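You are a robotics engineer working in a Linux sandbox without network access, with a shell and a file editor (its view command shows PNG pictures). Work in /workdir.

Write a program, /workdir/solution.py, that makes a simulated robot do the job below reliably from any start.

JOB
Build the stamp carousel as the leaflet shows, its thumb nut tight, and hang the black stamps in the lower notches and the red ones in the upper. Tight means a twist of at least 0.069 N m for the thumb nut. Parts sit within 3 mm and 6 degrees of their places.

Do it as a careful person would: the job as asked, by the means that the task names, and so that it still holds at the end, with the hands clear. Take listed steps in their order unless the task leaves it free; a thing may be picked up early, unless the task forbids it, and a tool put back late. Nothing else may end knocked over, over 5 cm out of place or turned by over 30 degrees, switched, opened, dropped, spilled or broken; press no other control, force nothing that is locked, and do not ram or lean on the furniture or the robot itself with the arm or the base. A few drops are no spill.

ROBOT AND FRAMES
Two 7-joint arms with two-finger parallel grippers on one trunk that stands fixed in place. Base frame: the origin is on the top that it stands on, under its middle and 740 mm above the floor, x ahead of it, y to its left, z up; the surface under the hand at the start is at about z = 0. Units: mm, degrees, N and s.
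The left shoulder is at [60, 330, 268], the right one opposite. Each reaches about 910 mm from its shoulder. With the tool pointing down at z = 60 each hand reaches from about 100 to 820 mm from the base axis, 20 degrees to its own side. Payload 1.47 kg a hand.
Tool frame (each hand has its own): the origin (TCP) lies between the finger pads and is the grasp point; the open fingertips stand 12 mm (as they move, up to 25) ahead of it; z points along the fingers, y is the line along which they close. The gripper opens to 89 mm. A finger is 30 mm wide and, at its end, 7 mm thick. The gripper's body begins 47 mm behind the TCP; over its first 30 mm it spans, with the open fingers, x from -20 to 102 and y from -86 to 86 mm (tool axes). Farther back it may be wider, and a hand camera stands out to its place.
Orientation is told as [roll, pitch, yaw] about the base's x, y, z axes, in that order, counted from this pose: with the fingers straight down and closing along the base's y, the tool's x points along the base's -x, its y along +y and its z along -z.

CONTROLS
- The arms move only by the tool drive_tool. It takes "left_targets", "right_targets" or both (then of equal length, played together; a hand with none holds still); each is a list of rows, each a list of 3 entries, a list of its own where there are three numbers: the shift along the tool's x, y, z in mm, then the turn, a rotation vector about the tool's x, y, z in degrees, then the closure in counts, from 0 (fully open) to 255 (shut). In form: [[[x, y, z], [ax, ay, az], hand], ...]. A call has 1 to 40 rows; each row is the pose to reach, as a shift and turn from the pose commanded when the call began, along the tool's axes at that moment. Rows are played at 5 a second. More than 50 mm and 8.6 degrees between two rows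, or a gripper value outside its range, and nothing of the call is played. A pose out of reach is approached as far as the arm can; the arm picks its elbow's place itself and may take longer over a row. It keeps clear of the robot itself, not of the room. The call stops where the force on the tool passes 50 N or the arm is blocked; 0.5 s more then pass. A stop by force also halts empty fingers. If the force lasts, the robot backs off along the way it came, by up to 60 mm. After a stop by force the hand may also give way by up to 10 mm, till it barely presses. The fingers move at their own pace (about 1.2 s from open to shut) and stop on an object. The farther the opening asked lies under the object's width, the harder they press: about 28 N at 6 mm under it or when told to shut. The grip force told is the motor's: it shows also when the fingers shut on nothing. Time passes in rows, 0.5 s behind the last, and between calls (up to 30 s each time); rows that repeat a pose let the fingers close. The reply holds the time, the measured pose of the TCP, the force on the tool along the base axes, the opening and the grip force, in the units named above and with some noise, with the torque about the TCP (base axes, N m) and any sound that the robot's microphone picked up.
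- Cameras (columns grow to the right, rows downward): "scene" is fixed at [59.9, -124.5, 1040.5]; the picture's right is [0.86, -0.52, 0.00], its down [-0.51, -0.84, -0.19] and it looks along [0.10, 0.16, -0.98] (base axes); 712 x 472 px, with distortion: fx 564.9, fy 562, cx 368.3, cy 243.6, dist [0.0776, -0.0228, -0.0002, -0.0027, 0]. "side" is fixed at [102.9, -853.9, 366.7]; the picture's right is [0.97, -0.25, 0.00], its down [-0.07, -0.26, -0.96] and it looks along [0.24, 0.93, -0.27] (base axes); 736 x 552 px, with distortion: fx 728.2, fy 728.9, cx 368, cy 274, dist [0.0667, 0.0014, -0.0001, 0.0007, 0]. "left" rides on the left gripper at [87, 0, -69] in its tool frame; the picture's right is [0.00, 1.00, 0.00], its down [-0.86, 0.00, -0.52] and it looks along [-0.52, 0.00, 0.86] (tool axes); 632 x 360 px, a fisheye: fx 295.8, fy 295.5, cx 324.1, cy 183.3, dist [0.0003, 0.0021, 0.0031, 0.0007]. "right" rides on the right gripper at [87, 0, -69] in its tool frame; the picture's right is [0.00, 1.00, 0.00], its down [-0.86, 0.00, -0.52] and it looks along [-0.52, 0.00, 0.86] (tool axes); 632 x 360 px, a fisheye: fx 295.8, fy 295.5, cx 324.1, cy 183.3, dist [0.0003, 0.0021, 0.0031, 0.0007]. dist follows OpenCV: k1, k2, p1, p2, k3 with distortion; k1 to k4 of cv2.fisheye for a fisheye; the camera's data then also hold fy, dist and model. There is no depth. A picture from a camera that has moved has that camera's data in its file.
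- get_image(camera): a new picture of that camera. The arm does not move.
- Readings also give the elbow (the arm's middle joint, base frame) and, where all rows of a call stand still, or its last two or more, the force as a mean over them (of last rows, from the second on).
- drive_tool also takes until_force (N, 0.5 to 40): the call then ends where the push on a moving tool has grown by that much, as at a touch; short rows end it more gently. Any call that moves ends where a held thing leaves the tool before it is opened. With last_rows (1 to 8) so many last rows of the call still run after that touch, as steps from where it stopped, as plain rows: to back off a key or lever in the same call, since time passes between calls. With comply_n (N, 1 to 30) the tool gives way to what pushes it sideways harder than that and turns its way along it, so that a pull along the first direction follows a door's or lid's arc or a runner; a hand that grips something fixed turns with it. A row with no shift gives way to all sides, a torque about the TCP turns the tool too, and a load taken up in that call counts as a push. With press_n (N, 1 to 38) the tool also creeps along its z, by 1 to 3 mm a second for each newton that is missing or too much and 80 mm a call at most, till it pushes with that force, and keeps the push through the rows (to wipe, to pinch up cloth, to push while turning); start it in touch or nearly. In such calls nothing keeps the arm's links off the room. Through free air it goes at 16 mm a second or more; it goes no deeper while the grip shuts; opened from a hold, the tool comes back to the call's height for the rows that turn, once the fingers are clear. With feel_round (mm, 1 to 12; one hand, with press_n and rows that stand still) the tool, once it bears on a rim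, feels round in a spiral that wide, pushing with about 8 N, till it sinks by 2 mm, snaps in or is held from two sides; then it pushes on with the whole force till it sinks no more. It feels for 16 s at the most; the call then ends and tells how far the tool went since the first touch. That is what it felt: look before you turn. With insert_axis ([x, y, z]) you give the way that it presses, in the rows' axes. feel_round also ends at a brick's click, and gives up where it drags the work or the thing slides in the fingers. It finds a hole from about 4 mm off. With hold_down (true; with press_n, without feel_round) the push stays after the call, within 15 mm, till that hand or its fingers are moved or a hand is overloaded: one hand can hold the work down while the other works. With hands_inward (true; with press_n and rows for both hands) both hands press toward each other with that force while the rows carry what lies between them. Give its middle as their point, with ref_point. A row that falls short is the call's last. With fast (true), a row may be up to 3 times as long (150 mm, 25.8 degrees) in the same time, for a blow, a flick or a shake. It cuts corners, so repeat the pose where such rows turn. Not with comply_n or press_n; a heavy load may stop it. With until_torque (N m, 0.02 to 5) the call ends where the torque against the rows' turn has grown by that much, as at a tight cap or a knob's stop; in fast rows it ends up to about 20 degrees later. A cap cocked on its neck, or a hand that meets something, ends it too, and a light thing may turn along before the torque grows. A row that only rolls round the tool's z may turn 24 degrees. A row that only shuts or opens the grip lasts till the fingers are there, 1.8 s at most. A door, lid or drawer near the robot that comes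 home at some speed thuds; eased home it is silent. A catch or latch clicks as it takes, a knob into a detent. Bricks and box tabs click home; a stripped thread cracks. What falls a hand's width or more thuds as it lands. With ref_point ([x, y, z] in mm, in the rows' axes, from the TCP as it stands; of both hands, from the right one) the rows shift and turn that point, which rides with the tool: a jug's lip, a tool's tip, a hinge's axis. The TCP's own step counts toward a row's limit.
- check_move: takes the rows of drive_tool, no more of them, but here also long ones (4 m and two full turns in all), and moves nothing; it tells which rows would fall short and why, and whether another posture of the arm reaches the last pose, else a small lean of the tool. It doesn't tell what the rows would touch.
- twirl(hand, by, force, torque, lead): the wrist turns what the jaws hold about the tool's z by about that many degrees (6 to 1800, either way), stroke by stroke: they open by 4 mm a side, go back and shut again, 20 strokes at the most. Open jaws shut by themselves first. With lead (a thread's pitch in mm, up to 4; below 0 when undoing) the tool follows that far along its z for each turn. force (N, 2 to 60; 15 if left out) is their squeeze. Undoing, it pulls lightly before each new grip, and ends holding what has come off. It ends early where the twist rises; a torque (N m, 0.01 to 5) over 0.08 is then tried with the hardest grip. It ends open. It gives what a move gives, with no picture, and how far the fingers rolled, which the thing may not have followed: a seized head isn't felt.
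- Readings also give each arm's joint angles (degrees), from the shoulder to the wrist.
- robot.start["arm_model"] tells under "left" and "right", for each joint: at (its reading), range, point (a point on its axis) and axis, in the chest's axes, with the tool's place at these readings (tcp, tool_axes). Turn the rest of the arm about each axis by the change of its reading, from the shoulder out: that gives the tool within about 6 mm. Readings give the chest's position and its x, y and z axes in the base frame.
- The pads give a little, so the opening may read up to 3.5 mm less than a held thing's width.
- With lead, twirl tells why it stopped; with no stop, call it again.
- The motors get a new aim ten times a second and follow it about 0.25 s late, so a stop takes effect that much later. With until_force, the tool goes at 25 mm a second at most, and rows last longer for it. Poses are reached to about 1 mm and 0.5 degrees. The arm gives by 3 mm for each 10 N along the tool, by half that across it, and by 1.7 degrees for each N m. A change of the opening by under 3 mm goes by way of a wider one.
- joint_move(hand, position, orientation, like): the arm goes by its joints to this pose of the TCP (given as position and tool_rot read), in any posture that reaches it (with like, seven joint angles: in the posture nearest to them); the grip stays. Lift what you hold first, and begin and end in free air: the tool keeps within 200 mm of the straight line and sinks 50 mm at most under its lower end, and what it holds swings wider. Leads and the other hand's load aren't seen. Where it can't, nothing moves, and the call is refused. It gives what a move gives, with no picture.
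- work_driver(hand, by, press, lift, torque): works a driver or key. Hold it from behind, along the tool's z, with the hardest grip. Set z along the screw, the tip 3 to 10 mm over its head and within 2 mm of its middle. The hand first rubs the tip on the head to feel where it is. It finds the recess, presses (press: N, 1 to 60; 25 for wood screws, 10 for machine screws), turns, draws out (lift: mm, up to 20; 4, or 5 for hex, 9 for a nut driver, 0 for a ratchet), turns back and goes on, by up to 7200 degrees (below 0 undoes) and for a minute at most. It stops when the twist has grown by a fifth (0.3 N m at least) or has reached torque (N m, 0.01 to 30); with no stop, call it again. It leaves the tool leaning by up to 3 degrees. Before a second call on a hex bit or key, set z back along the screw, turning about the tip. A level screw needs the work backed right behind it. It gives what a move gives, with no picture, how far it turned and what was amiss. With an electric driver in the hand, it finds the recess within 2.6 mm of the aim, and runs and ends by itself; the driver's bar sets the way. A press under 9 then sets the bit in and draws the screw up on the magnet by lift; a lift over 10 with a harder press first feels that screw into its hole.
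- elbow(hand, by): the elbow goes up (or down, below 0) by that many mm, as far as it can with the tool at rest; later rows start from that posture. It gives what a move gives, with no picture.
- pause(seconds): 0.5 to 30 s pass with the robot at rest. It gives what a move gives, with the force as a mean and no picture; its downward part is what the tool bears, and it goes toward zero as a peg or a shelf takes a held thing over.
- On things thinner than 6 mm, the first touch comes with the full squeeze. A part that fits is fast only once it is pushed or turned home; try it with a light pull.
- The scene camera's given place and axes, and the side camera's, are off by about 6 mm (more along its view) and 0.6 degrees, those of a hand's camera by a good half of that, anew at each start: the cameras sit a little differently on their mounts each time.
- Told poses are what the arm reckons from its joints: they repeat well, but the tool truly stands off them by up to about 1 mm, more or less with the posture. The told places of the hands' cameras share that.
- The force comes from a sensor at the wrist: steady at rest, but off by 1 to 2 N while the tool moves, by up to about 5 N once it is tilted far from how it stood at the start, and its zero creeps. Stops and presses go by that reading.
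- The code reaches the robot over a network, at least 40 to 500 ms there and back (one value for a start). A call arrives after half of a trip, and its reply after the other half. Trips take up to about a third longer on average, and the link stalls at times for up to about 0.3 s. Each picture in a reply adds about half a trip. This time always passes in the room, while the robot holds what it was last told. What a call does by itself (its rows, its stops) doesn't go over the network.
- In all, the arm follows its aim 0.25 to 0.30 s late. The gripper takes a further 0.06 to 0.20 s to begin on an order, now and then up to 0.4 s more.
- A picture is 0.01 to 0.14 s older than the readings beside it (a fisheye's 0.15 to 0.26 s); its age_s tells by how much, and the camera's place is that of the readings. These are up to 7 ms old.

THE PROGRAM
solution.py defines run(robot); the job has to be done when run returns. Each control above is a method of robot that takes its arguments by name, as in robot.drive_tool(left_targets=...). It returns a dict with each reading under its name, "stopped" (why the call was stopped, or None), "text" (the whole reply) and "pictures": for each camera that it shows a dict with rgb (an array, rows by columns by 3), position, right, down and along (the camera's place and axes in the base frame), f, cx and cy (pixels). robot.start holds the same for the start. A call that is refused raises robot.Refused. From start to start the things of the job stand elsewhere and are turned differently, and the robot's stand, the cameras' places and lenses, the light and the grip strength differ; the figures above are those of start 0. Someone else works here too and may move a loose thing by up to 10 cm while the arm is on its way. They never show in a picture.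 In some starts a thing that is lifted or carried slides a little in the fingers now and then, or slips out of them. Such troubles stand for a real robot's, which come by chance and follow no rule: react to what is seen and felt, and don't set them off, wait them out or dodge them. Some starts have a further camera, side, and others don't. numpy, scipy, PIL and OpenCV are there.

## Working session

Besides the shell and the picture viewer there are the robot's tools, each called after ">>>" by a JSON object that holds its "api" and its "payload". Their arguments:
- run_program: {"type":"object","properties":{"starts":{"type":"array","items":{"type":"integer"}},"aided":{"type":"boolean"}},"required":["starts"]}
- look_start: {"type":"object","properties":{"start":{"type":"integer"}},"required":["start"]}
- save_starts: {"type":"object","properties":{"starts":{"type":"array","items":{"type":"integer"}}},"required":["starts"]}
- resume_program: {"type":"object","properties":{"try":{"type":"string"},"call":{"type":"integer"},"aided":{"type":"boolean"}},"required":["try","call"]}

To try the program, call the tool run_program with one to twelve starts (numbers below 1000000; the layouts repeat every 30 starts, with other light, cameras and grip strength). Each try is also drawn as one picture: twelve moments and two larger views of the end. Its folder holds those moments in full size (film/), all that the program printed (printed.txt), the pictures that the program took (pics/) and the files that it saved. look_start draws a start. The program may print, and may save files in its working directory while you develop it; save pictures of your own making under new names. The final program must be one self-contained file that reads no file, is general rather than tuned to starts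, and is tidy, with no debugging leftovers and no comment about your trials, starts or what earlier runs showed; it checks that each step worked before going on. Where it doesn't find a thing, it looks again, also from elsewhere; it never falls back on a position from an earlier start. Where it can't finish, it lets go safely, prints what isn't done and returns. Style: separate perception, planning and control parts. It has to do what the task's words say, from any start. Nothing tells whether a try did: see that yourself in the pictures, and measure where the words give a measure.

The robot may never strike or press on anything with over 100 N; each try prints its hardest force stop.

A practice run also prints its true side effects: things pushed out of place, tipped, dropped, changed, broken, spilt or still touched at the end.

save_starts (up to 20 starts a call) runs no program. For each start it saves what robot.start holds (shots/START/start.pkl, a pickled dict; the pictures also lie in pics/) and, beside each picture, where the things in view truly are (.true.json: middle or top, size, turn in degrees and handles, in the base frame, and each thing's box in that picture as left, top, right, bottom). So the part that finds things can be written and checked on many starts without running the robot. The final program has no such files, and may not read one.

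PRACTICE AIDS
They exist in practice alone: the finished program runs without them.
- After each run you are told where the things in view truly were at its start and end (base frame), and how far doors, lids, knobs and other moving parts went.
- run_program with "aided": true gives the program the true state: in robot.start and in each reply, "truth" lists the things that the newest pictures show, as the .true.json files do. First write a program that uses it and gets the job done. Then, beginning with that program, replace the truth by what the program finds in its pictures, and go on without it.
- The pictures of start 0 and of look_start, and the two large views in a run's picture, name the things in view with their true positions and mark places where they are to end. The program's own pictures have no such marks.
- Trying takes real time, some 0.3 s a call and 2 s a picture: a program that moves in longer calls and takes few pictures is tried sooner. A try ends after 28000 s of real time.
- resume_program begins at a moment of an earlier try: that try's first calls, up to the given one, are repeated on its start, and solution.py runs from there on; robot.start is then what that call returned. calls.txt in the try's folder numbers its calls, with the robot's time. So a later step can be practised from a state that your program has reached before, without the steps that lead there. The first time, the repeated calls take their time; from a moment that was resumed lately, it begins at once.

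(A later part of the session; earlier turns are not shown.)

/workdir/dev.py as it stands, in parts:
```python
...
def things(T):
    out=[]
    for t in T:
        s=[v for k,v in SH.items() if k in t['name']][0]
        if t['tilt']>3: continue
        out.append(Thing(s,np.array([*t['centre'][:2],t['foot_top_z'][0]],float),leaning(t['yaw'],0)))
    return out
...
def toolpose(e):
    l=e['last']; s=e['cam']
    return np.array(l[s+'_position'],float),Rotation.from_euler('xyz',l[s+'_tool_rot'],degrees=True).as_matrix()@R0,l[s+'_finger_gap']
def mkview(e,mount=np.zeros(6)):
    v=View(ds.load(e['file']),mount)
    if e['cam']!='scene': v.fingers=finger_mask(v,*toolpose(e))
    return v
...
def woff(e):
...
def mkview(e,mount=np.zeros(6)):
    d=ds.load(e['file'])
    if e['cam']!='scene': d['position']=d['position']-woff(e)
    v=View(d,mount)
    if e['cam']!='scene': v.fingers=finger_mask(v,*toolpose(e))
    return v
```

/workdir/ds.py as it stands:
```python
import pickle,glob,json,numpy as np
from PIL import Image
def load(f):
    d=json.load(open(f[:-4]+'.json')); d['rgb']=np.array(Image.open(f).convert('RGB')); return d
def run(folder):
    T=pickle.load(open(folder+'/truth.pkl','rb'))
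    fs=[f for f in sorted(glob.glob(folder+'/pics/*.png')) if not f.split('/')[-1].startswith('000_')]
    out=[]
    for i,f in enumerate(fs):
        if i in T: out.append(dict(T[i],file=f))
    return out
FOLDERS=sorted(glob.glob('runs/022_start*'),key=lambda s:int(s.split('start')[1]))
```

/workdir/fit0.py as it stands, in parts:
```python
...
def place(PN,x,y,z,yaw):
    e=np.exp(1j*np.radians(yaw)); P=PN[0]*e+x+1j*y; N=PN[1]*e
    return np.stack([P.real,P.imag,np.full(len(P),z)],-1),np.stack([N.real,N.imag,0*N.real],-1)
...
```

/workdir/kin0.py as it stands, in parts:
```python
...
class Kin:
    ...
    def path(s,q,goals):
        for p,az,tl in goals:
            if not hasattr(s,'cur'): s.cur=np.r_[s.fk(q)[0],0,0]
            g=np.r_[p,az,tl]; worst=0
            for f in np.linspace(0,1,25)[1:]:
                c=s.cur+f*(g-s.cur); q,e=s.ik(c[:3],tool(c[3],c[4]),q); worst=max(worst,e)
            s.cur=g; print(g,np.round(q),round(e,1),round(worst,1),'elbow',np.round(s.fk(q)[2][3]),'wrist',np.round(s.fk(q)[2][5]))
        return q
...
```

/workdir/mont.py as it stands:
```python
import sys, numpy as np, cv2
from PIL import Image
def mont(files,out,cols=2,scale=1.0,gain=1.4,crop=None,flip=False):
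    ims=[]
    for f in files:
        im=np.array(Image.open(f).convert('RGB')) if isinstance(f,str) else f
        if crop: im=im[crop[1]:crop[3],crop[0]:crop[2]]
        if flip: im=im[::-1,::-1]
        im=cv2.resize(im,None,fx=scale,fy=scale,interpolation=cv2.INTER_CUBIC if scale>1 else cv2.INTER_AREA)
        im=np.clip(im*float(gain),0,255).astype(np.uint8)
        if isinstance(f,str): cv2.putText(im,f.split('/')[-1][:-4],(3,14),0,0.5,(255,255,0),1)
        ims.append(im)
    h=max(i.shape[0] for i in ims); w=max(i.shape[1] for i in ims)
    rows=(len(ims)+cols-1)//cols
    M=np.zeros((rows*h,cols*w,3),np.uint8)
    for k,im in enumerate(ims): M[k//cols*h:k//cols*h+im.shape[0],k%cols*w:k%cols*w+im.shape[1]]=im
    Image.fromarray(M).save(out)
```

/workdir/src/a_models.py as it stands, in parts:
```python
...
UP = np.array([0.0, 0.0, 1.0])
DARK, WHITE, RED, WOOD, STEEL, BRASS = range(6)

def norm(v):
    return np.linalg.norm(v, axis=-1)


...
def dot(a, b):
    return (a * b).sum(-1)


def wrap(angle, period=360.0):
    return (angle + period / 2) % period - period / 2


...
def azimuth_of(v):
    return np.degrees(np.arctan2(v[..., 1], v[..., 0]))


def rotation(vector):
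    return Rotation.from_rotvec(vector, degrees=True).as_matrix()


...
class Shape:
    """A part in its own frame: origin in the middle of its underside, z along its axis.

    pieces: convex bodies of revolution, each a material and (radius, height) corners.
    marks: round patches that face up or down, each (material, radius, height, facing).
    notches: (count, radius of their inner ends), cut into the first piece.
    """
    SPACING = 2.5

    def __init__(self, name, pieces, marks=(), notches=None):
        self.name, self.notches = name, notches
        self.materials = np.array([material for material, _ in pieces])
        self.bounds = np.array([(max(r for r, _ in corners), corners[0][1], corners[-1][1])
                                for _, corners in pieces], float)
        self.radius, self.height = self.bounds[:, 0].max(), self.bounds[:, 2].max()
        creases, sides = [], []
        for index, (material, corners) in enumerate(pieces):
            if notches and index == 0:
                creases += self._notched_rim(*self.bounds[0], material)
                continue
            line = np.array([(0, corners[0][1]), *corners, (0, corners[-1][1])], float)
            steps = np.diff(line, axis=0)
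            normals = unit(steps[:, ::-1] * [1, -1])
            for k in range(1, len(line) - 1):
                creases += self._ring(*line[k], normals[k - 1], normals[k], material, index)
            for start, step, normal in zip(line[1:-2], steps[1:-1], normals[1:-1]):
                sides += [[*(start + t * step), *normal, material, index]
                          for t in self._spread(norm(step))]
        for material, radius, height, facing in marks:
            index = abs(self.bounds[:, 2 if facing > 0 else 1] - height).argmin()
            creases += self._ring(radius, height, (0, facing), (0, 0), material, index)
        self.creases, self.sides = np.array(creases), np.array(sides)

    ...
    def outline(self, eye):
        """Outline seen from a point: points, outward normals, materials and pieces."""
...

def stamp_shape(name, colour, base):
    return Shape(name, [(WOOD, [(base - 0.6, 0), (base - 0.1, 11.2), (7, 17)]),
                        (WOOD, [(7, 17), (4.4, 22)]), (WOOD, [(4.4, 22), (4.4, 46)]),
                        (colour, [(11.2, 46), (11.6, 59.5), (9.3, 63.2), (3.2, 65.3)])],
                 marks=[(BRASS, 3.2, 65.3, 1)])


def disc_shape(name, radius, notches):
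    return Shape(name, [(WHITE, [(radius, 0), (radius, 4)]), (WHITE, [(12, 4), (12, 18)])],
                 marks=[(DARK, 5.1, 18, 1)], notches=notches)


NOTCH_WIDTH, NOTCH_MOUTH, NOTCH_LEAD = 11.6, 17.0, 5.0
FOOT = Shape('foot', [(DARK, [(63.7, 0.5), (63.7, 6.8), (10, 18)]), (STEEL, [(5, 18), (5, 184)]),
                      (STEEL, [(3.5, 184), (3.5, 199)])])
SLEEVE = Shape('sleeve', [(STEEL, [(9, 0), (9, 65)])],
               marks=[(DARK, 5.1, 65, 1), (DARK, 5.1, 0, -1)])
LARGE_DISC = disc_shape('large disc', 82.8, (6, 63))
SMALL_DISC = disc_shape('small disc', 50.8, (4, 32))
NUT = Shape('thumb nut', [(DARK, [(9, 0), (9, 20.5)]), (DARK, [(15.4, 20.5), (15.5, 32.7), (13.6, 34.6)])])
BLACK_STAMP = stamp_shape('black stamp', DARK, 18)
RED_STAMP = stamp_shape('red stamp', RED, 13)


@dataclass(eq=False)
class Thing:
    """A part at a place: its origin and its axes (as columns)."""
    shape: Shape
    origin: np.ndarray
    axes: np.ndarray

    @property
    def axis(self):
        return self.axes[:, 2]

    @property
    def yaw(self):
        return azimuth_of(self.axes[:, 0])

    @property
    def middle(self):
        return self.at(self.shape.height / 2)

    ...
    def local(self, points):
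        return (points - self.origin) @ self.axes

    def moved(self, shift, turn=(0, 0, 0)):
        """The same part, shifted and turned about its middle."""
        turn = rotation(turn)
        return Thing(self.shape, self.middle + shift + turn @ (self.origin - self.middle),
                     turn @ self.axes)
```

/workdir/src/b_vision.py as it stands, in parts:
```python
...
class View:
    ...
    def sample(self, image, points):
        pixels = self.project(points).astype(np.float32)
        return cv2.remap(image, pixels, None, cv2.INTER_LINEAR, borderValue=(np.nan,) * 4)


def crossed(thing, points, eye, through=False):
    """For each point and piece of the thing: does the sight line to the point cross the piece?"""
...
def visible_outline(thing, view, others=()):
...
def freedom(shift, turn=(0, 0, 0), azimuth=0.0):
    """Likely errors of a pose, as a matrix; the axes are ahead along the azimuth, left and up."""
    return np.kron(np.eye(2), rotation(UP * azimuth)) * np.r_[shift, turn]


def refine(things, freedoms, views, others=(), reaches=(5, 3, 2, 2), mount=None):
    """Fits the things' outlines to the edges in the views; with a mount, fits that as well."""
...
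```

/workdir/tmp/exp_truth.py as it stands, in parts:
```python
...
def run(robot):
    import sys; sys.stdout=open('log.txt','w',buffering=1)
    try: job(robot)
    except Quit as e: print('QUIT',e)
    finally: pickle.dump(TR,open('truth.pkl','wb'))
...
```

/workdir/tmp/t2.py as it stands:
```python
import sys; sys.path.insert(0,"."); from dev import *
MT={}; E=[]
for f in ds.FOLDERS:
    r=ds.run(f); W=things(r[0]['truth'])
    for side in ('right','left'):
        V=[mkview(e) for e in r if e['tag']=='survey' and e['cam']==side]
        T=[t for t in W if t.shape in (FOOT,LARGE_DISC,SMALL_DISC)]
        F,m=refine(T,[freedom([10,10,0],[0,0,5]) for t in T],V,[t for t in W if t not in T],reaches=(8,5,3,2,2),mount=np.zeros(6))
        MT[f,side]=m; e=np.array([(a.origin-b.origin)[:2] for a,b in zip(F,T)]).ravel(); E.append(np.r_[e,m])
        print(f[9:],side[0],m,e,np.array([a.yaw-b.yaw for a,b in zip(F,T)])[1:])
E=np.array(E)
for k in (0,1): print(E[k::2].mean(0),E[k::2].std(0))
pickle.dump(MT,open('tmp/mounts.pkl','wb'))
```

```bash
cd /workdir && sed -i 's/\[(63.7, 0.5), (63.7, 6.8), (10, 18)\]/[(63.6, 1), (63.6, 7.2), (10, 18)]/; s/(STEEL, \[(3.5, 184), (3.5, 199)\])/(STEEL, [(3.3, 184), (3.0, 198.5)])/; s/(11.6, 59.5), (9.3, 63.2)/(11.6, 60), (9.4, 63.2)/; s/(15.4, 20.5), (15.5, 32.7), (13.6, 34.6)/(15.3, 20.5), (15.5, 32.3), (13.5, 34.4)/; s/\[(radius, 0), (radius, 4)\]/[(radius, 0), (radius, 3.9)]/' src/a_models.py && cat > tmp/t7.py <<'EOF'
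import sys; sys.path.insert(0,"."); from dev import *
from collections import defaultdict
from multiprocessing import Pool
def one(a):
    f,name=a; MT=pickle.load(open(name,'rb')); r=ds.run(f); out=[]
    for i,e in enumerate(r):
        if e['cam']=='scene' or not (e['tag']=='foot' or e['tag'].startswith(('pre','at'))): continue
        v=mkview(e,MT[f,e['cam']]); W=things(e['truth']); p,R,g=toolpose(e); az=azimuth_of(np.cross(R[:,1],UP))
        sh=FOOT if e['tag']=='foot' else SH[e['tag'].split()[1]]
        c=[t for t in W if t.shape is sh and t.origin[2]<9 and norm((t.origin-p)[:2])<30]
        if not c: continue
        t=c[0]; tag=e['tag']+(str(sum(1 for w in W if w.origin[2]>20)) if sh is FOOT else '')
        if sh is FOOT:
            c=[w for w in W if w.shape in (LARGE_DISC,SMALL_DISC) and w.origin[2]>80]
            if c: t=max(c,key=lambda w:w.origin[2])
        F,=refine([t.moved(np.r_[np.random.randn(2)*1.,0])],[freedom([5,5,0],[0,0,5])],[v],[w for w in W if w is not t],reaches=(8,5,3,2) if tag[:2]=='at' else (5,3,2))
        out.append((tag,np.r_[((F.origin-t.origin)@rotation(UP*az))[:2],wrap(F.yaw-t.yaw)]))
    return out
if __name__=='__main__':
  for name in sys.argv[1:]:
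    D=defaultdict(list); print(name)
    for o in Pool(2).map(one,[(f,name) for f in ds.FOLDERS]):
        for k,a in o: D[k].append(a)
    for k,a in D.items(): a=np.array(a); print(k.ljust(11),len(a),'mean',a.mean(0),'sd',a.std(0),'max',abs(a).max(0))
EOF
export OMP_NUM_THREADS=1 OPENBLAS_NUM_THREADS=1; python tmp/t2.py | tail -2; python tmp/t6.py | head -1; python tmp/t7.py tmp/mounts.pkl tmp/mounts_true.pkl
```

```text
[-0.24 -0.06  0.21 -0.25  0.22  0.19 -0.09 -0.4   1.02 -0.04  0.07  0.1 ] [0.68 0.88 0.51 1.05 0.58 0.76 2.15 2.43 3.2  0.21 0.16 0.29]
[-0.82 -0.18 -0.59 -0.39 -0.58  0.06 -0.63 -0.63 -0.22 -0.36  0.12  0.06] [0.69 0.65 0.56 0.61 0.57 0.54 1.44 1.85 4.72 0.21 0.15 0.08]
[-0.69 -1.27  1.42 -0.14  0.15  0.01] [2.08 2.01 3.23 0.2  0.18 0.25] [ 0.12 -0.   -0.23 -0.17  0.07 -0.09] [1.71 1.82 4.74 0.32 0.17 0.19]
tmp/mounts.pkl
foot0       12 mean [ 0.78 -0.34  0.  ] sd [0.67 0.49 0.  ] max [1.79 1.31 0.  ]
pre sleeve  24 mean [-0.55 -0.41  0.  ] sd [0.71 0.74 0.  ] max [1.81 2.2  0.  ]
at sleeve   24 mean [-0.52 -0.07  0.  ] sd [1.95 2.21 0.  ] max [5.93 4.15 0.  ]
foot1       13 mean [ 0.41 -0.45  0.  ] sd [1.11 0.85 0.  ] max [2.13 1.62 0.  ]
pre large   13 mean [-0.04 -0.3  -0.11] sd [0.6  0.81 0.33] max [1.18 1.98 0.63]
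at large    13 mean [-0.47 -0.37 -0.08] sd [1.19 1.48 0.92] max [2.56 2.88 2.21]
foot2       13 mean [ 0.2  -0.64 -0.18] sd [0.92 0.48 0.3 ] max [2.03 1.67 0.62]
foot3       11 mean [ 0.44 -0.5  -0.09] sd [0.82 0.5  0.32] max [1.51 1.4  0.54]
pre small   12 mean [-0.07 -0.41 -0.08] sd [0.85 0.7  0.32] max [1.93 1.36 0.62]
at small    12 mean [-0.57 -0.62 -0.04] sd [0.63 0.94 0.27] max [2.12 2.06 0.51]
foot4       11 mean [ 0.35  0.4  -0.05] sd [0.99 0.79 0.35] max [2.09 1.66 0.66]
pre nut     13 mean [0.51 0.49 0.  ] sd [0.79 1.38 0.  ] max [1.96 2.93 0.  ]
at nut      11 mean [0.58 0.75 0.  ] sd [0.74 0.94 0.  ] max [2.08 2.29 0.  ]
pre black   76 mean [0.57 0.46 0.  ] sd [1.   0.69 0.  ] max [3.24 1.88 0.  ]
at black    72 mean [ 1.07  0.46 -0.  ] sd [1.27 0.71 0.  ] max [4.59 2.49 0.  ]
pre red     49 mean [0.53 0.39 0.  ] sd [0.89 0.82 0.  ] max [2.54 2.34 0.  ]
at red      48 mean [0.98 0.46 0.  ] sd [1.17 0.68 0.  ] max [4.27 2.41 0.  ]
tmp/mounts_true.pkl
foot0       12 mean [ 0.15 -0.17  0.  ] sd [0.47 0.57 0.  ] max [1.21 1.3  0.  ]
pre sleeve  24 mean [-0.55  0.05  0.  ] sd [0.51 0.58 0.  ] max [1.41 1.62 0.  ]
at sleeve   24 mean [-0.6  -0.64  0.  ] sd [2.12 1.65 0.  ] max [6.12 4.37 0.  ]
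foot1       13 mean [-0.22 -0.24  0.  ] sd [0.85 0.88 0.  ] max [2.   2.48 0.  ]
pre large   13 mean [-0.18  0.07  0.04] sd [0.38 0.36 0.26] max [0.75 0.86 0.54]
at large    13 mean [0.17 0.01 0.  ] sd [0.3  0.42 0.28] max [0.72 1.25 0.58]
foot2       13 mean [-0.12 -0.41 -0.05] sd [0.69 0.42 0.3 ] max [1.32 1.17 0.46]
foot3       11 mean [ 0.09 -0.23  0.03] sd [0.61 0.32 0.35] max [1.44 0.83 0.6 ]
pre small   12 mean [-0.14  0.02  0.04] sd [0.68 0.35 0.28] max [1.42 0.73 0.52]
at small    12 mean [-0.27  0.07  0.1 ] sd [0.39 0.45 0.25] max [0.72 0.88 0.58]
foot4       11 mean [-0.14 -0.04  0.05] sd [0.41 0.59 0.32] max [0.79 1.05 0.72]
pre nut     13 mean [-0.02  0.11  0.  ] sd [0.9  1.05 0.  ] max [1.58 2.15 0.  ]
at nut      11 mean [-0.17  0.39  0.  ] sd [0.66 0.6  0.  ] max [1.07 1.14 0.  ]
pre black   76 mean [ 0.07  0.05 -0.  ] sd [0.45 0.35 0.  ] max [1.13 1.54 0.  ]
at black    72 mean [ 0.03  0.1  -0.  ] sd [0.52 0.3  0.  ] max [1.36 1.06 0.  ]
pre red     49 mean [ 0.04 -0.03  0.  ] sd [0.46 0.47 0.  ] max [1.23 1.71 0.  ]
at red      48 mean [-0.08  0.08 -0.  ] sd [0.54 0.4  0.  ] max [1.56 1.17 0.  ]
```

```bash
cd /workdir && cat > tmp/t8.py <<'EOF'
import sys; sys.path.insert(0,"."); from dev import *
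from collections import defaultdict
MT=pickle.load(open('tmp/mounts_true.pkl','rb')); D=defaultdict(list)
for f in ds.FOLDERS:
    r=ds.run(f); ft=[t for t in things(r[0]['truth']) if t.shape is FOOT][0]
    g=np.array([(x,y,0) for x in range(-100,101,10) for y in range(-330,331,10)],float)@rotation(UP*(ft.yaw+90)).T+ft.origin
    line=defaultdict(list)
    for e in r[:70]:
        if e['tag'] not in('start','survey','foot','hung') and not e['tag'].startswith(('pre','at')): continue
        v=mkview(e,MT.get((f,e['cam']),np.zeros(6))); W=things(e['truth'])
        ok=np.ones(len(g),bool)
        for t in W: ok&=~crossed(t,g,v.eye).any(1)
        b=v.sample(v.image,g[None])[0]; ok&=v.sample(v.fingers,g[None])[0]==0; b=b[ok&(b[:,0]>15)]
        if len(b)<30: continue
        ref=np.median(b,0); line[e['cam']].append([np.percentile(b[:,0],80),*np.median(b[:,1:]/b[:,:1],0)])
        def put(k,c):
            c=c[~np.isnan(c).any(1)]/ref; c=np.maximum(c,.02); D[k].append(np.c_[np.log(c[:,0]/c[:,1]),np.log(c[:,1]/c[:,2]),np.log(c[:,0]),np.log(c[:,1])])
        put('board',b)
        if e['cam']=='scene': continue
        for t in W:
            P,N,M=visible_outline(t,v,[o for o in W if o is not t])
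            if not len(P) or norm(t.middle-v.eye)>450: continue
            Q=(P-N*2)[None]; c=v.sample(v.image,Q)[0]; ok=(v.sample(v.fingers,Q)[0]==0)&(c.max(1)>4)
            for m in set(M): put(t.shape.name+' '+'DARK WHITE RED WOOD STEEL BRASS'.split()[m],c[ok&(M==m)])
        tb=np.array([(x,y,-8) for x in (-170,-150) for y in range(-200,201,10)],float)+ft.origin; c=v.sample(v.image,tb[None])[0]; put('table',c[(v.sample(v.fingers,tb[None])[0]==0)&(c[:,0]>10)])
    print(f[9:],*[f'{k[0]} {np.mean(a,0)} sd {np.std(a,0)}' for k,a in line.items()])
for k,a in sorted(D.items()):
    a=np.vstack(a); print(k.ljust(20),len(a),*[np.percentile(a[:,i],[5,25,50,75,95]) for i in range(3)])
EOF
python tmp/t8.py
```

```text
start1 s [100.33   0.96   0.74] sd [0. 0. 0.] r [107.02   0.86   0.61] sd [8.27 0.   0.01] l [91.12  0.94  0.72] sd [9.26 0.01 0.01]
start5 s [115.71   0.85   0.61] sd [0. 0. 0.] r [108.97   0.86   0.63] sd [8.13 0.   0.01] l [122.3    0.87   0.64] sd [9.96 0.   0.01]
start6 s [115.48   0.88   0.67] sd [0. 0. 0.] r [88.19  0.85  0.63] sd [7.36 0.   0.01] l [115.99   0.88   0.66] sd [9.23 0.   0.01]
start7 s [141.35   0.87   0.64] sd [0. 0. 0.] r [123.45   0.84   0.6 ] sd [9.02 0.   0.01] l [148.62   0.81   0.58] sd [14.24  0.    0.01]
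start8 s [94.38  0.88  0.64] sd [0. 0. 0.] r [100.25   0.95   0.73] sd [6.17 0.   0.01] l [103.62   0.91   0.68] sd [10.62  0.    0.01]
start9 s [103.36   0.88   0.7 ] sd [0. 0. 0.] r [151.57   0.89   0.69] sd [12.79  0.    0.01] l [119.61   0.86   0.64] sd [10.36  0.    0.01]
start10 s [101.14   0.88   0.68] sd [0. 0. 0.] r [107.96   0.89   0.67] sd [6.72 0.   0.01] l [104.21   0.87   0.65] sd [8.31 0.   0.01]
start11 s [127.01   0.84   0.61] sd [0. 0. 0.] r [141.23   0.72   0.47] sd [7.43 0.   0.01] l [114.48   0.82   0.58] sd [11.05  0.    0.01]
start12 s [109.47   0.91   0.73] sd [0. 0. 0.] r [107.68   0.91   0.75] sd [8.15 0.   0.01] l [98.78  0.93  0.75] sd [11.41  0.    0.01]
start13 s [113.25   0.85   0.66] sd [0. 0. 0.] r [103.29   0.88   0.66] sd [6.69 0.   0.01] l [105.47   0.84   0.62] sd [12.99  0.    0.01]
start22 s [108.17   0.87   0.65] sd [0. 0. 0.] r [119.25   0.87   0.65] sd [9.67 0.   0.01] l [109.24   0.86   0.64] sd [10.69  0.    0.01]
start29 s [114.71   0.86   0.63] sd [0. 0. 0.] r [125.64   0.88   0.66] sd [7.55 0.   0.01] l [105.11   0.89   0.65] sd [7.29 0.   0.01]
black stamp BRASS    9898 [-0.05 -0.    0.02  0.04  0.06] [-0.03  0.21  0.3   0.43  0.59] [-0.63 -0.31 -0.19 -0.03  0.41]
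black stamp DARK     36877 [-0.19 -0.12 -0.04  0.02  0.11] [-0.33 -0.25 -0.12  0.04  0.22] [-1.81 -1.48 -1.28 -1.07 -0.65]
black stamp WOOD     40184 [0.06 0.08 0.11 0.15 0.23] [0.   0.07 0.11 0.21 0.41] [-1.04 -0.66 -0.41 -0.19  0.03]
board                189541 [-0.03 -0.01 -0.    0.01  0.03] [-0.05 -0.02 -0.    0.02  0.05] [-0.41 -0.12  0.    0.09  0.2 ]
foot DARK            15244 [-0.17 -0.13 -0.1  -0.06  0.02] [-0.31 -0.26 -0.2  -0.13  0.02] [-1.89 -1.28 -1.03 -0.79 -0.46]
foot STEEL           16997 [-0.2  -0.16 -0.11 -0.07 -0.02] [-0.34 -0.29 -0.23 -0.15 -0.06] [-1.89 -1.03 -0.41 -0.3  -0.13]
large disc DARK      1196 [-0.22 -0.16 -0.15 -0.12 -0.06] [-0.28 -0.25 -0.22 -0.18 -0.08] [-2.33 -1.46 -1.05 -0.6  -0.18]
large disc WHITE     37339 [-0.17 -0.16 -0.15 -0.14 -0.12] [-0.29 -0.28 -0.26 -0.25 -0.22] [-0.21  0.03  0.19  0.29  0.42]
red stamp BRASS      6914 [0.03 0.07 0.14 0.25 0.44] [-0.03  0.26  0.34  0.44  0.6 ] [-0.25 -0.14 -0.06  0.06  0.55]
red stamp RED        25850 [0.41 0.67 0.82 0.96 1.15] [-0.26 -0.16 -0.05  0.11  0.32] [-0.71 -0.5  -0.34 -0.19  0.01]
red stamp WOOD       22417 [0.07 0.1  0.13 0.18 0.28] [0.04 0.1  0.16 0.26 0.46] [-1.11 -0.77 -0.56 -0.37 -0.06]
sleeve DARK          1959 [-0.2  -0.14  0.04  0.15  0.31] [-0.35 -0.26 -0.01  0.23  0.5 ] [-2.64 -1.86 -1.35 -1.02 -0.61]
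sleeve STEEL         18375 [-0.21 -0.16 -0.11 -0.    0.03] [-0.33 -0.29 -0.22  0.02  0.09] [-1.51 -0.5  -0.32 -0.18  0.02]
small disc DARK      2362 [-0.21 -0.17 -0.14 -0.11 -0.05] [-0.3  -0.26 -0.23 -0.18 -0.09] [-1.8  -1.33 -0.98 -0.57 -0.  ]
small disc WHITE     27095 [-0.17 -0.16 -0.15 -0.14 -0.12] [-0.29 -0.28 -0.26 -0.25 -0.22] [0.01 0.19 0.26 0.32 0.41]
table                23890 [-0.2  -0.18 -0.18 -0.17 -0.06] [-0.34 -0.33 -0.32 -0.3  -0.16] [-0.46 -0.2  -0.09  0.    0.25]
thumb nut DARK       8200 [-0.2  -0.14 -0.09 -0.03  0.09] [-0.34 -0.28 -0.17 -0.05  0.23] [-2.24 -1.5  -1.22 -0.98 -0.53]
```

```bash
cd /workdir
python - <<'EOF'
s=open('src/a_models.py').read()
s=s.replace('''    notches: (count, radius of their inner ends), cut into the first piece.
''','''    notches: (count, radius of their inner ends), cut into the first piece.
    rests: the ways it can lie besides upright, each (lean of its axis, height of its middle).
''')
s=s.replace('''marks=(), notches=None):
        self.name, self.notches = name, notches''','''marks=(), notches=None, rests=()):
        self.name, self.notches, self.rests = name, notches, rests''')
s=s.replace("def stamp_shape(name, colour, base):","def stamp_shape(name, colour, base, rest):").replace("marks=[(BRASS, 3.2, 65.3, 1)])","marks=[(BRASS, 3.2, 65.3, 1)], rests=[rest])")
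s=s.replace("DARK, 18)","DARK, 18, (97, 15))").replace("RED, 13)","RED, 13, (91.5, 12.3))")
s=s.replace("marks=[(DARK, 5.1, 65, 1), (DARK, 5.1, 0, -1)])","marks=[(DARK, 5.1, 65, 1), (STEEL, 9, 65, 1), (DARK, 5.1, 0, -1)], rests=[(90, 9)])")
s=s.replace("(13.5, 34.4)])])","(13.5, 34.4)])],\n            rests=[(74, 14), (180, 17.2)])")
s=s.replace("DARK, WHITE, RED, WOOD, STEEL, BRASS = range(6)","DARK, WHITE, RED, WOOD, STEEL, BRASS = MATERIALS = range(6)\nBOARD_TOP = 8.0")
s+='''

@dataclass
class Board:
    """The wooden board that the parts stand on; its first axis runs along its length."""
    centre: np.ndarray
    axes: np.ndarray
    half: np.ndarray

    def beyond(self, points):
        """How far the points lie outside the board's edge (below zero: inside)."""
        return (abs((points - self.centre) @ self.axes)[..., :2] - self.half).max(-1)

    def grid(self, step, margin=0.0):
        along, across = (np.arange(-h - margin, h + margin + 1e-6, step) for h in self.half)
        flat = np.array([(a, b, 0) for a in along for b in across])
        return self.centre + flat @ self.axes.T
'''
open('src/a_models.py','w').write(s)
EOF
cat > src/b_vision.py <<'EOF'


# ======================================================================================
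# Perception: outlines of the models are matched with edges in the pictures
# ======================================================================================

# Colours are counted relative to the board's. For each material: the mix of red, green and
# blue that falls across its outline, and by how much the same mix of logarithms falls.
EDGE_MIX = np.array([[-1, 0, 0], [0, 0, 1], [1, -1, 0], [1, 0, -1], [-1, 0, 1], [0, 1, 0]], np.float32)
EDGE_FALL = np.array([0.5, 0.2, 0.35, 0.15, 0.2, 0.35], np.float32)


def ramp(value, zero, one):
    return np.clip((value - zero) / (one - zero), 0, 1)


class View:
    """A picture with its camera's model and place."""

    def __init__(self, picture, eye=None, axes=None):
        self.rgb = cv2.GaussianBlur(picture['rgb'].astype(np.float32), (0, 0), 0.7)
        self.eye, self.axes = camera_place(picture) if eye is None else (eye, axes)
        self.focal = np.array([picture['f'], picture.get('fy', picture['f'])])
        self.centre = np.array([picture['cx'], picture['cy']])
        self.dist = np.array(picture.get('dist', np.zeros(5)), float)
        self.fisheye = picture.get('model') == 'fisheye'
        rim = cv2.GaussianBlur(self.rgb.max(2), (0, 0), 2) < 4
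        self.blocked = cv2.dilate(rim.astype(np.float32), np.ones((9, 9)))
        self.image = self.looks = None

    def shift(self, twist):
        """Corrects the camera's place by a shift and a turn in its own axes."""
        self.eye, self.axes = self.eye + self.axes @ twist[:3], self.axes @ rotation(twist[3:])

    def project(self, points):
        q, k = (points - self.eye) @ self.axes, self.dist
        if self.fisheye:
            r = np.hypot(q[..., 0], q[..., 1]) + 1e-9
            t = np.arctan2(r, q[..., 2])
            t2 = np.minimum(t * t, 2.0)
            flat = q[..., :2] * (t / r * (1 + t2 * np.polyval(k[3::-1], t2)))[..., None]
        else:
            flat = q[..., :2] / np.maximum(q[..., 2:], 1.0)
            x, y = flat[..., 0], flat[..., 1]
            r2 = np.minimum(x * x + y * y, 1.5)
            flat = flat * (1 + r2 * np.polyval(k[[4, 1, 0]], r2))[..., None] + np.stack(
                [2 * k[2] * x * y + k[3] * (r2 + 2 * x * x),
                 2 * k[3] * x * y + k[2] * (r2 + 2 * y * y)], -1)
        return (flat * self.focal + self.centre).astype(np.float32)

    def sample(self, image, points):
        """The image's values at a 2-d array of points; NaN outside the picture."""
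        return cv2.remap(image, self.project(points), None, cv2.INTER_LINEAR, borderValue=(np.nan,) * 4)

    def block(self, corners):
        """Leaves out the part of the picture that a convex body covers."""
        cv2.fillConvexPoly(self.blocked, cv2.convexHull(self.project(corners).astype(np.int32)), 1)

    def colour_of(self, board):
        points = board.grid(8, -10)[None]
        return np.median(self.sample(self.rgb, points)[self.sample(self.blocked, points) == 0], 0)

    def balance(self, board_colour):
        """Prepares, for each material, how like it each pixel is and its edge measure."""
        self.image = np.where(self.blocked[..., None] > 0, np.nan, self.rgb / board_colour).astype(np.float32)
        logs = np.log(self.image + 0.03)
        level, redness, warmth = logs[..., 0], logs[..., 0] - logs[..., 1], logs[..., 0] - logs[..., 2]
        likeness = {DARK: ramp(level, -0.4, -0.7) * ramp(redness, 0.45, 0.3),
                    WHITE: ramp(warmth, -0.1, -0.25) * ramp(level, -0.6, -0.25),
                    RED: ramp(redness, 0.25, 0.45),
                    WOOD: ramp(warmth, 0.03, 0.12) * ramp(redness, 0.45, 0.3) * ramp(level, -1.5, -1.1),
                    STEEL: ramp(warmth, -0.05, -0.2) * ramp(level, -1.1, -0.7),
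                    BRASS: ramp(warmth, 0.0, 0.15) * ramp(level, -0.9, -0.5)}
        self.looks = [np.dstack([likeness[m], logs @ EDGE_MIX[m] / EDGE_FALL[m]]).astype(np.float32)
                      for m in MATERIALS]


def camera_place(picture):
    u, _, v = np.linalg.svd(np.array([picture[k] for k in ('right', 'down', 'along')], float).T)
    return np.array(picture['position'], float), u @ v


def find_board(view):
    """The largest warm-coloured patch on the table in front of the robot, or None."""
    step = 4.0
    x, y = np.meshgrid(np.arange(80, 640, step), np.arange(-520, 520, step), indexing='ij')
    points = np.stack([x, y, np.full_like(x, BOARD_TOP)], -1)
    rgb = np.nan_to_num(view.sample(view.rgb, points)) + 3
    warmth = np.log(rgb[..., 0] / rgb[..., 2])
    lit = rgb.min(2) > 25
    if not lit.any():
        return None
    wood = lit & (warmth > np.percentile(warmth[lit], 30) + 0.3)
    wood = cv2.morphologyEx(wood.astype(np.uint8), cv2.MORPH_OPEN, np.ones((2, 2)))
    count, labels, stats, _ = cv2.connectedComponentsWithStats(wood)
    if count < 2:
        return None
    patch = points[labels == 1 + stats[1:, cv2.CC_STAT_AREA].argmax()]
    centre, size, angle = cv2.minAreaRect(patch[:, :2].astype(np.float32))
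    if min(size) < 180 or max(size) < 500:
        return None
    angle = 90 + wrap(angle + (90 if size[1] > size[0] else 0) - 90, 180)
    return Board(np.array([*centre, BOARD_TOP]), rotation(UP * angle), np.array(sorted(size)[::-1]) / 2)


def crossed(thing, points, eye, through=False):
    """For each point and piece of the thing: does the sight line to the point cross the piece?"""
    start = thing.local(eye)
    way = thing.local(points) - start
    radius, bottom, top = thing.shape.bounds.T
    rise = np.where(abs(way[:, 2:]) < 1e-6, 1e-6, way[:, 2:])
    a, b = (bottom - start[2]) / rise, (top - start[2]) / rise
    first = np.maximum(np.minimum(a, b), 0)
    last = np.minimum(np.maximum(a, b), 9 if through else 0.999)
    nearest = -(way[:, :2] @ start[:2]) / (dot(way[:, :2], way[:, :2]) + 1e-9)
    along = np.clip(nearest[:, None], first, last)
    return (first < last) & (norm(start[:2] + along[..., None] * way[:, None, :2]) < radius)


def visible_outline(thing, view, others=()):
    """Points, outward normals and materials of the outline that nothing known hides."""
    points, normals, materials, pieces = thing.shape.outline(thing.local(view.eye))
    points, normals = thing.origin + points @ thing.axes.T, normals @ thing.axes.T
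    alike = materials[:, None] == thing.shape.materials
    hidden = crossed(thing, points, view.eye) | alike & crossed(thing, points + normals, view.eye, True)
    keep = ~(hidden & (pieces[:, None] != np.arange(len(thing.shape.bounds)))).any(1)
    for other in others:
        keep &= ~crossed(other, points, view.eye).any(1)
    return points[keep], normals[keep], materials[keep]


def match(thing, views, others=(), shifts=np.zeros((1, 3)), slack=0.0, most=200):
    """How well the thing, at each shift, shows in the views (0 to 1) and how much of it is in view."""
    found, counted = np.zeros((2, len(shifts), len(MATERIALS)))
    for view in views:
        points, normals, materials = visible_outline(thing, view, others)
        across = normals * np.maximum(1.6 * norm(points - view.eye) / view.focal[0], 1.2 + slack)[:, None]
        for m in np.unique(materials):
            chosen = np.flatnonzero(materials == m)
            every = -(-len(chosen) // most)
            chosen = chosen[::every]
            inside, outside = (view.sample(view.looks[m], points[chosen] + side * across[chosen] + shifts[:, None])
                               for side in (-1, 1))
            fit = inside[..., 0] * np.clip(inside[..., 1] - outside[..., 1], 0, 1)
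            found[:, m] += every * np.nansum(fit, 1)
            counted[:, m] += every * (~np.isnan(fit)).sum(1)
    weights = counted / (counted + 12)
    return (found / (counted + 12)).sum(1) / (weights.sum(1) + 0.1), counted.sum(1)


def measure_edges(view, points, normals, materials, reach):
    """For each outline point: its edge's distance outward (pixels), the edge's contrast, mm per pixel."""
    pixel = norm(points - view.eye) / view.focal[0]
    steps = np.arange(-reach - 1.5, reach + 1.6, 0.5)
    probes = points[:, None] + (pixel[:, None] * steps)[..., None] * normals[:, None]
    profile = dot(view.sample(view.image, probes), EDGE_MIX[materials][:, None])
    fall = np.nan_to_num(profile[:, :-4] - profile[:, 4:], nan=-1.0)
    best = np.clip(fall.argmax(1), 1, fall.shape[1] - 2)
    a, b, c = (fall[np.arange(len(best)), best + k] for k in (-1, 0, 1))
    peak = steps[best + 2] + 0.5 * np.clip(0.5 * (a - c) / np.minimum(a - 2 * b + c, -1e-6), -1, 1)
    whole = ~np.isnan(profile[:, 2 * reach - 2:2 * reach + 9]).any(1) & (np.minimum(a, c) > -1)
    return peak, np.where(whole & (b >= a) & (b >= c), b, 0), pixel


def freedom(shift, turn=(0, 0, 0), azimuth=0.0):
    """A pose's likely errors as a matrix; the axes run along the azimuth, to its left and up."""
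    return np.kron(np.eye(2), rotation(UP * azimuth)) * np.r_[shift, turn]


def refine(things, freedoms, views, others=(), reaches=(6, 4, 2, 2), calibrate=False):
    """Fits the things to the edges in the views. Returns them and the correction of the camera's mount.

    With calibrate, the views are corrected too: by the mount that they share and a little each.
    """
    freedoms = list(freedoms)
    if calibrate:
        freedoms += [freedom([0.3] * 3, [0.08] * 3)] * len(views) + [freedom([3] * 3, [0.4] * 3)]
    state, fitted = np.zeros((len(freedoms), 6)), list(things)
    for reach in reaches:
        rows, gaps, weights = [np.zeros((0, state.size))], [], []
        for (k, view), (index, thing) in itertools.product(enumerate(views), enumerate(fitted)):
            rest = [t for t in (*fitted, *others) if t is not thing]
            points, normals, materials = visible_outline(thing, view, rest)
            if len(points) == 0:
                continue
            gap, contrast, pixel = measure_edges(view, points, normals, materials, reach)
            row = np.zeros((len(points), *state.shape))
            lever = np.radians(np.cross(points - thing.middle, normals))
            row[:, index] = np.c_[normals, lever] @ freedoms[index]
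            for slot in (len(things) + k, -1) if calibrate else ():
                lever = np.radians(np.cross(points - view.eye, normals))
                row[:, slot] = -np.c_[normals @ view.axes, lever @ view.axes] @ freedoms[slot]
            rows.append(row.reshape(len(points), -1) / pixel[:, None])
            gaps.extend(gap)
            weights.extend(ramp(contrast, 0.03, 0.18))
        rows, gaps, weights = np.vstack(rows), np.array(gaps), np.array(weights)
        step = np.zeros(state.size)
        for spread in np.geomspace(reach, max(reach / 4, 0.6), 6):
            trust = weights / (1 + ((gaps - rows @ step) / spread) ** 2) ** 2
            step = np.linalg.solve((rows.T * trust) @ rows + np.eye(state.size),
                                   rows.T @ (trust * gaps) - state.ravel())
        step = step.reshape(state.shape)
        state += step
        fitted = [thing.moved(*np.split(free @ s, 2)) for thing, free, s in zip(things, freedoms, state)]
        for slot, view in enumerate(views if calibrate else (), len(things)):
            view.shift(freedoms[slot] @ step[slot] + freedoms[-1] @ step[-1])
    return fitted, (freedoms[-1] @ state[-1] if calibrate else None)
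EOF
python - <<'EOF'
s=open('/workdir/dev.py').read()
s=s[:s.index("def mkview")]+s[s.index("_W={}"):s.rindex("def mkview")]+'''
def finger_corners(gap):
    tip = np.interp(gap, [30, 45, 65, 89], [25, 23, 19, 12])
    finger = [(x, gap / 2 + y, tip - z) for x in (-15, 15) for y, z in ((-0.5, -1.5), (9, -1.5), (-0.5, 60), (19, 40))]
    link = [(x, gap / 2 + y, tip - z) for x in (-15, 18) for y, z in ((3, 45), (19, 45), (0, 80), (55, 80))]
    return [np.array(c)*[1,s,1] for c in (finger,link) for s in (-1,1)]
_B={};_C={}
def board_of(folder):
    if folder not in _B: _B[folder]=find_board(View(ds.load(ds.run(folder)[0]['file'])))
    return _B[folder]
def mkview(e,mount=np.zeros(6),bal=True):
    d=ds.load(e['file']); folder=e['file'].split('/pics')[0]
    if e['cam']!='scene': d['position']=d['position']-woff(e)
    v=View(d); v.shift(mount)
    if e['cam']!='scene':
        p,R,g=toolpose(e)
        for c in finger_corners(g): v.block(p+c@R.T)
    if bal:
        k=folder,e['cam']
        if k not in _C: _C[k]=mkview([x for x in ds.run(folder) if x['cam']==e['cam']][0],bal=False).colour_of(board_of(folder))
        v.balance(_C[k])
    return v
'''
open('/workdir/dev.py','w').write(s)
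EOF
cat > tmp/t9.py <<'EOF'
import sys; sys.path.insert(0,"."); from dev import *
for f in ds.FOLDERS+sorted(glob.glob('runs/020*')):
    r=ds.run(f); b=board_of(f); ft=[t for t in things(r[0]['truth']) if t.shape is FOOT][0]
    b2=find_board(mkview(r[2],bal=False))
    print(f[9:],b.centre-ft.origin,b.half,round(azimuth_of(b.axes[:,0])-ft.yaw-180,1),'| hand',b2 and (b2.centre-ft.origin,b2.half))
for s in range(30):
    d=ds.load(glob.glob(f'shots/{s}/pics/*scene.png')[0]); b=find_board(View(d)); print(s,b and (b.centre.round(),b.half.round()),end='; ')
EOF
python tmp/t9.py
```

```text
start1 [12.2   0.65  0.  ] [346.98 131.31] -0.3 | hand (array([2.23, 3.93, 0.  ]), array([343.72, 128.97]))
start5 [-1. 11.  0.] [344. 130.] -0.0 | hand (array([5., 3., 0.]), array([344., 128.]))
start6 [11.  3.  0.] [348. 132.] -0.0 | hand (array([5., 3., 0.]), array([344., 130.]))
start7 [ 5. 17.  0.] [342. 128.] -0.0 | hand (array([5.58, 1.09, 0.  ]), array([350.98, 131.14]))
start8 [13.71  9.19  0.  ] [343.81 129.64] 0.7 | hand (array([3.14, 3.1 , 0.  ]), array([345.59, 129.46]))
start9 [ 7.85 12.11  0.  ] [345.36 130.12] 0.4 | hand (array([  2.02, -23.77,   0.  ]), array([370.32, 130.06]))
start10 [ 3.08 13.14  0.  ] [346.31 130.56] 0.6 | hand (array([7.83, 4.16, 0.  ]), array([348.01, 130.72]))
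start11 [-12.  11.   0.] [340. 128.] -0.0 | hand (array([ 6.94, -0.92,  0.  ]), array([348.79, 129.09]))
start12 [14.78 11.8   0.  ] [350.48 132.99] 0.7 | hand (array([8., 1., 0.]), array([342., 128.]))
start13 [-2.54 -5.78  0.  ] [348.93 131.41] -0.4 | hand (array([2.87, 5.55, 0.  ]), array([346.32, 130.  ]))
start22 [5.19 4.61 0.  ] [346.15 129.75] 0.5 | hand (array([4.06, 3.13, 0.  ]), array([341.67, 127.28]))
start29 [8.13 2.8  0.  ] [342.88 129.46] -0.9 | hand (array([  0.62, -17.02,   0.  ]), array([373.63, 131.  ]))
start1 [12.2   0.65  0.  ] [346.98 131.31] -0.3 | hand (array([1.79, 3.59, 0.  ]), array([343.45, 128.73]))
start2 [10.1  -1.43  0.  ] [349.09 132.43] -0.3 | hand (array([9.01, 7.09, 0.  ]), array([345.93, 129.4 ]))
start3 [13.28  3.18  0.  ] [344.21 130.4 ] 0.3 | hand (array([ 6.58, -8.92,  0.  ]), array([357.56, 132.38]))
start4 [16.59 13.68  0.  ] [345.84 131.19] -0.5 | hand (array([ 5.22, -2.94,  0.  ]), array([345.87, 128.54]))
0 (array([269., -16.,   8.]), array([341., 128.])); 1 (array([310., -13.,   8.]), array([347., 131.])); 2 (array([335., -13.,   8.]), array([350., 132.])); 3 (array([299., -12.,   8.]), array([344., 130.])); 4 (array([317.,  -6.,   8.]), array([346., 131.])); 5 (array([286.,  -4.,   8.]), array([344., 130.])); 6 (array([306., -11.,   8.]), array([348., 132.])); 7 (array([320.,  -0.,   8.]), array([344., 128.])); 8 (array([299.,  -7.,   8.]), array([343., 130.])); 9 (array([326.,   1.,   8.]), array([345., 130.])); 10 (array([293.,  -5.,   8.]), array([346., 130.])); 11 (array([288.,  -6.,   8.]), array([342., 128.])); 12 (array([315.,  -3.,   8.]), array([351., 133.])); 13 (array([277., -26.,   8.]), array([349., 131.])); 14 (array([313., -25.,   8.]), array([340., 129.])); 15 (array([278., -16.,   8.]), array([345., 130.]));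 16 (array([298., -10.,   8.]), array([346., 130.])); 17 (array([304., -25.,   8.]), array([344., 131.])); 18 (array([287., -34.,   8.]), array([346., 131.])); 19 (array([310.,  20.,   8.]), array([344., 130.])); 20 (array([302.,  -5.,   8.]), array([346., 130.])); 21 (array([333., -14.,   8.]), array([342., 130.])); 22 (array([284., -10.,   8.]), array([342., 128.])); 23 (array([292., -23.,   8.]), array([347., 130.])); 24 (array([295., -10.,   8.]), array([343., 129.])); 25 (array([319.,  -7.,   8.]), array([345., 130.])); 26 (array([295.,   5.,   8.]), array([344., 130.])); 27 (array([270., -15.,   8.]), array([345., 130.])); 28 (array([316., -22.,   8.]), array([350., 132.])); 29 (array([290., -18.,   8.]), array([343., 129.])); 
```

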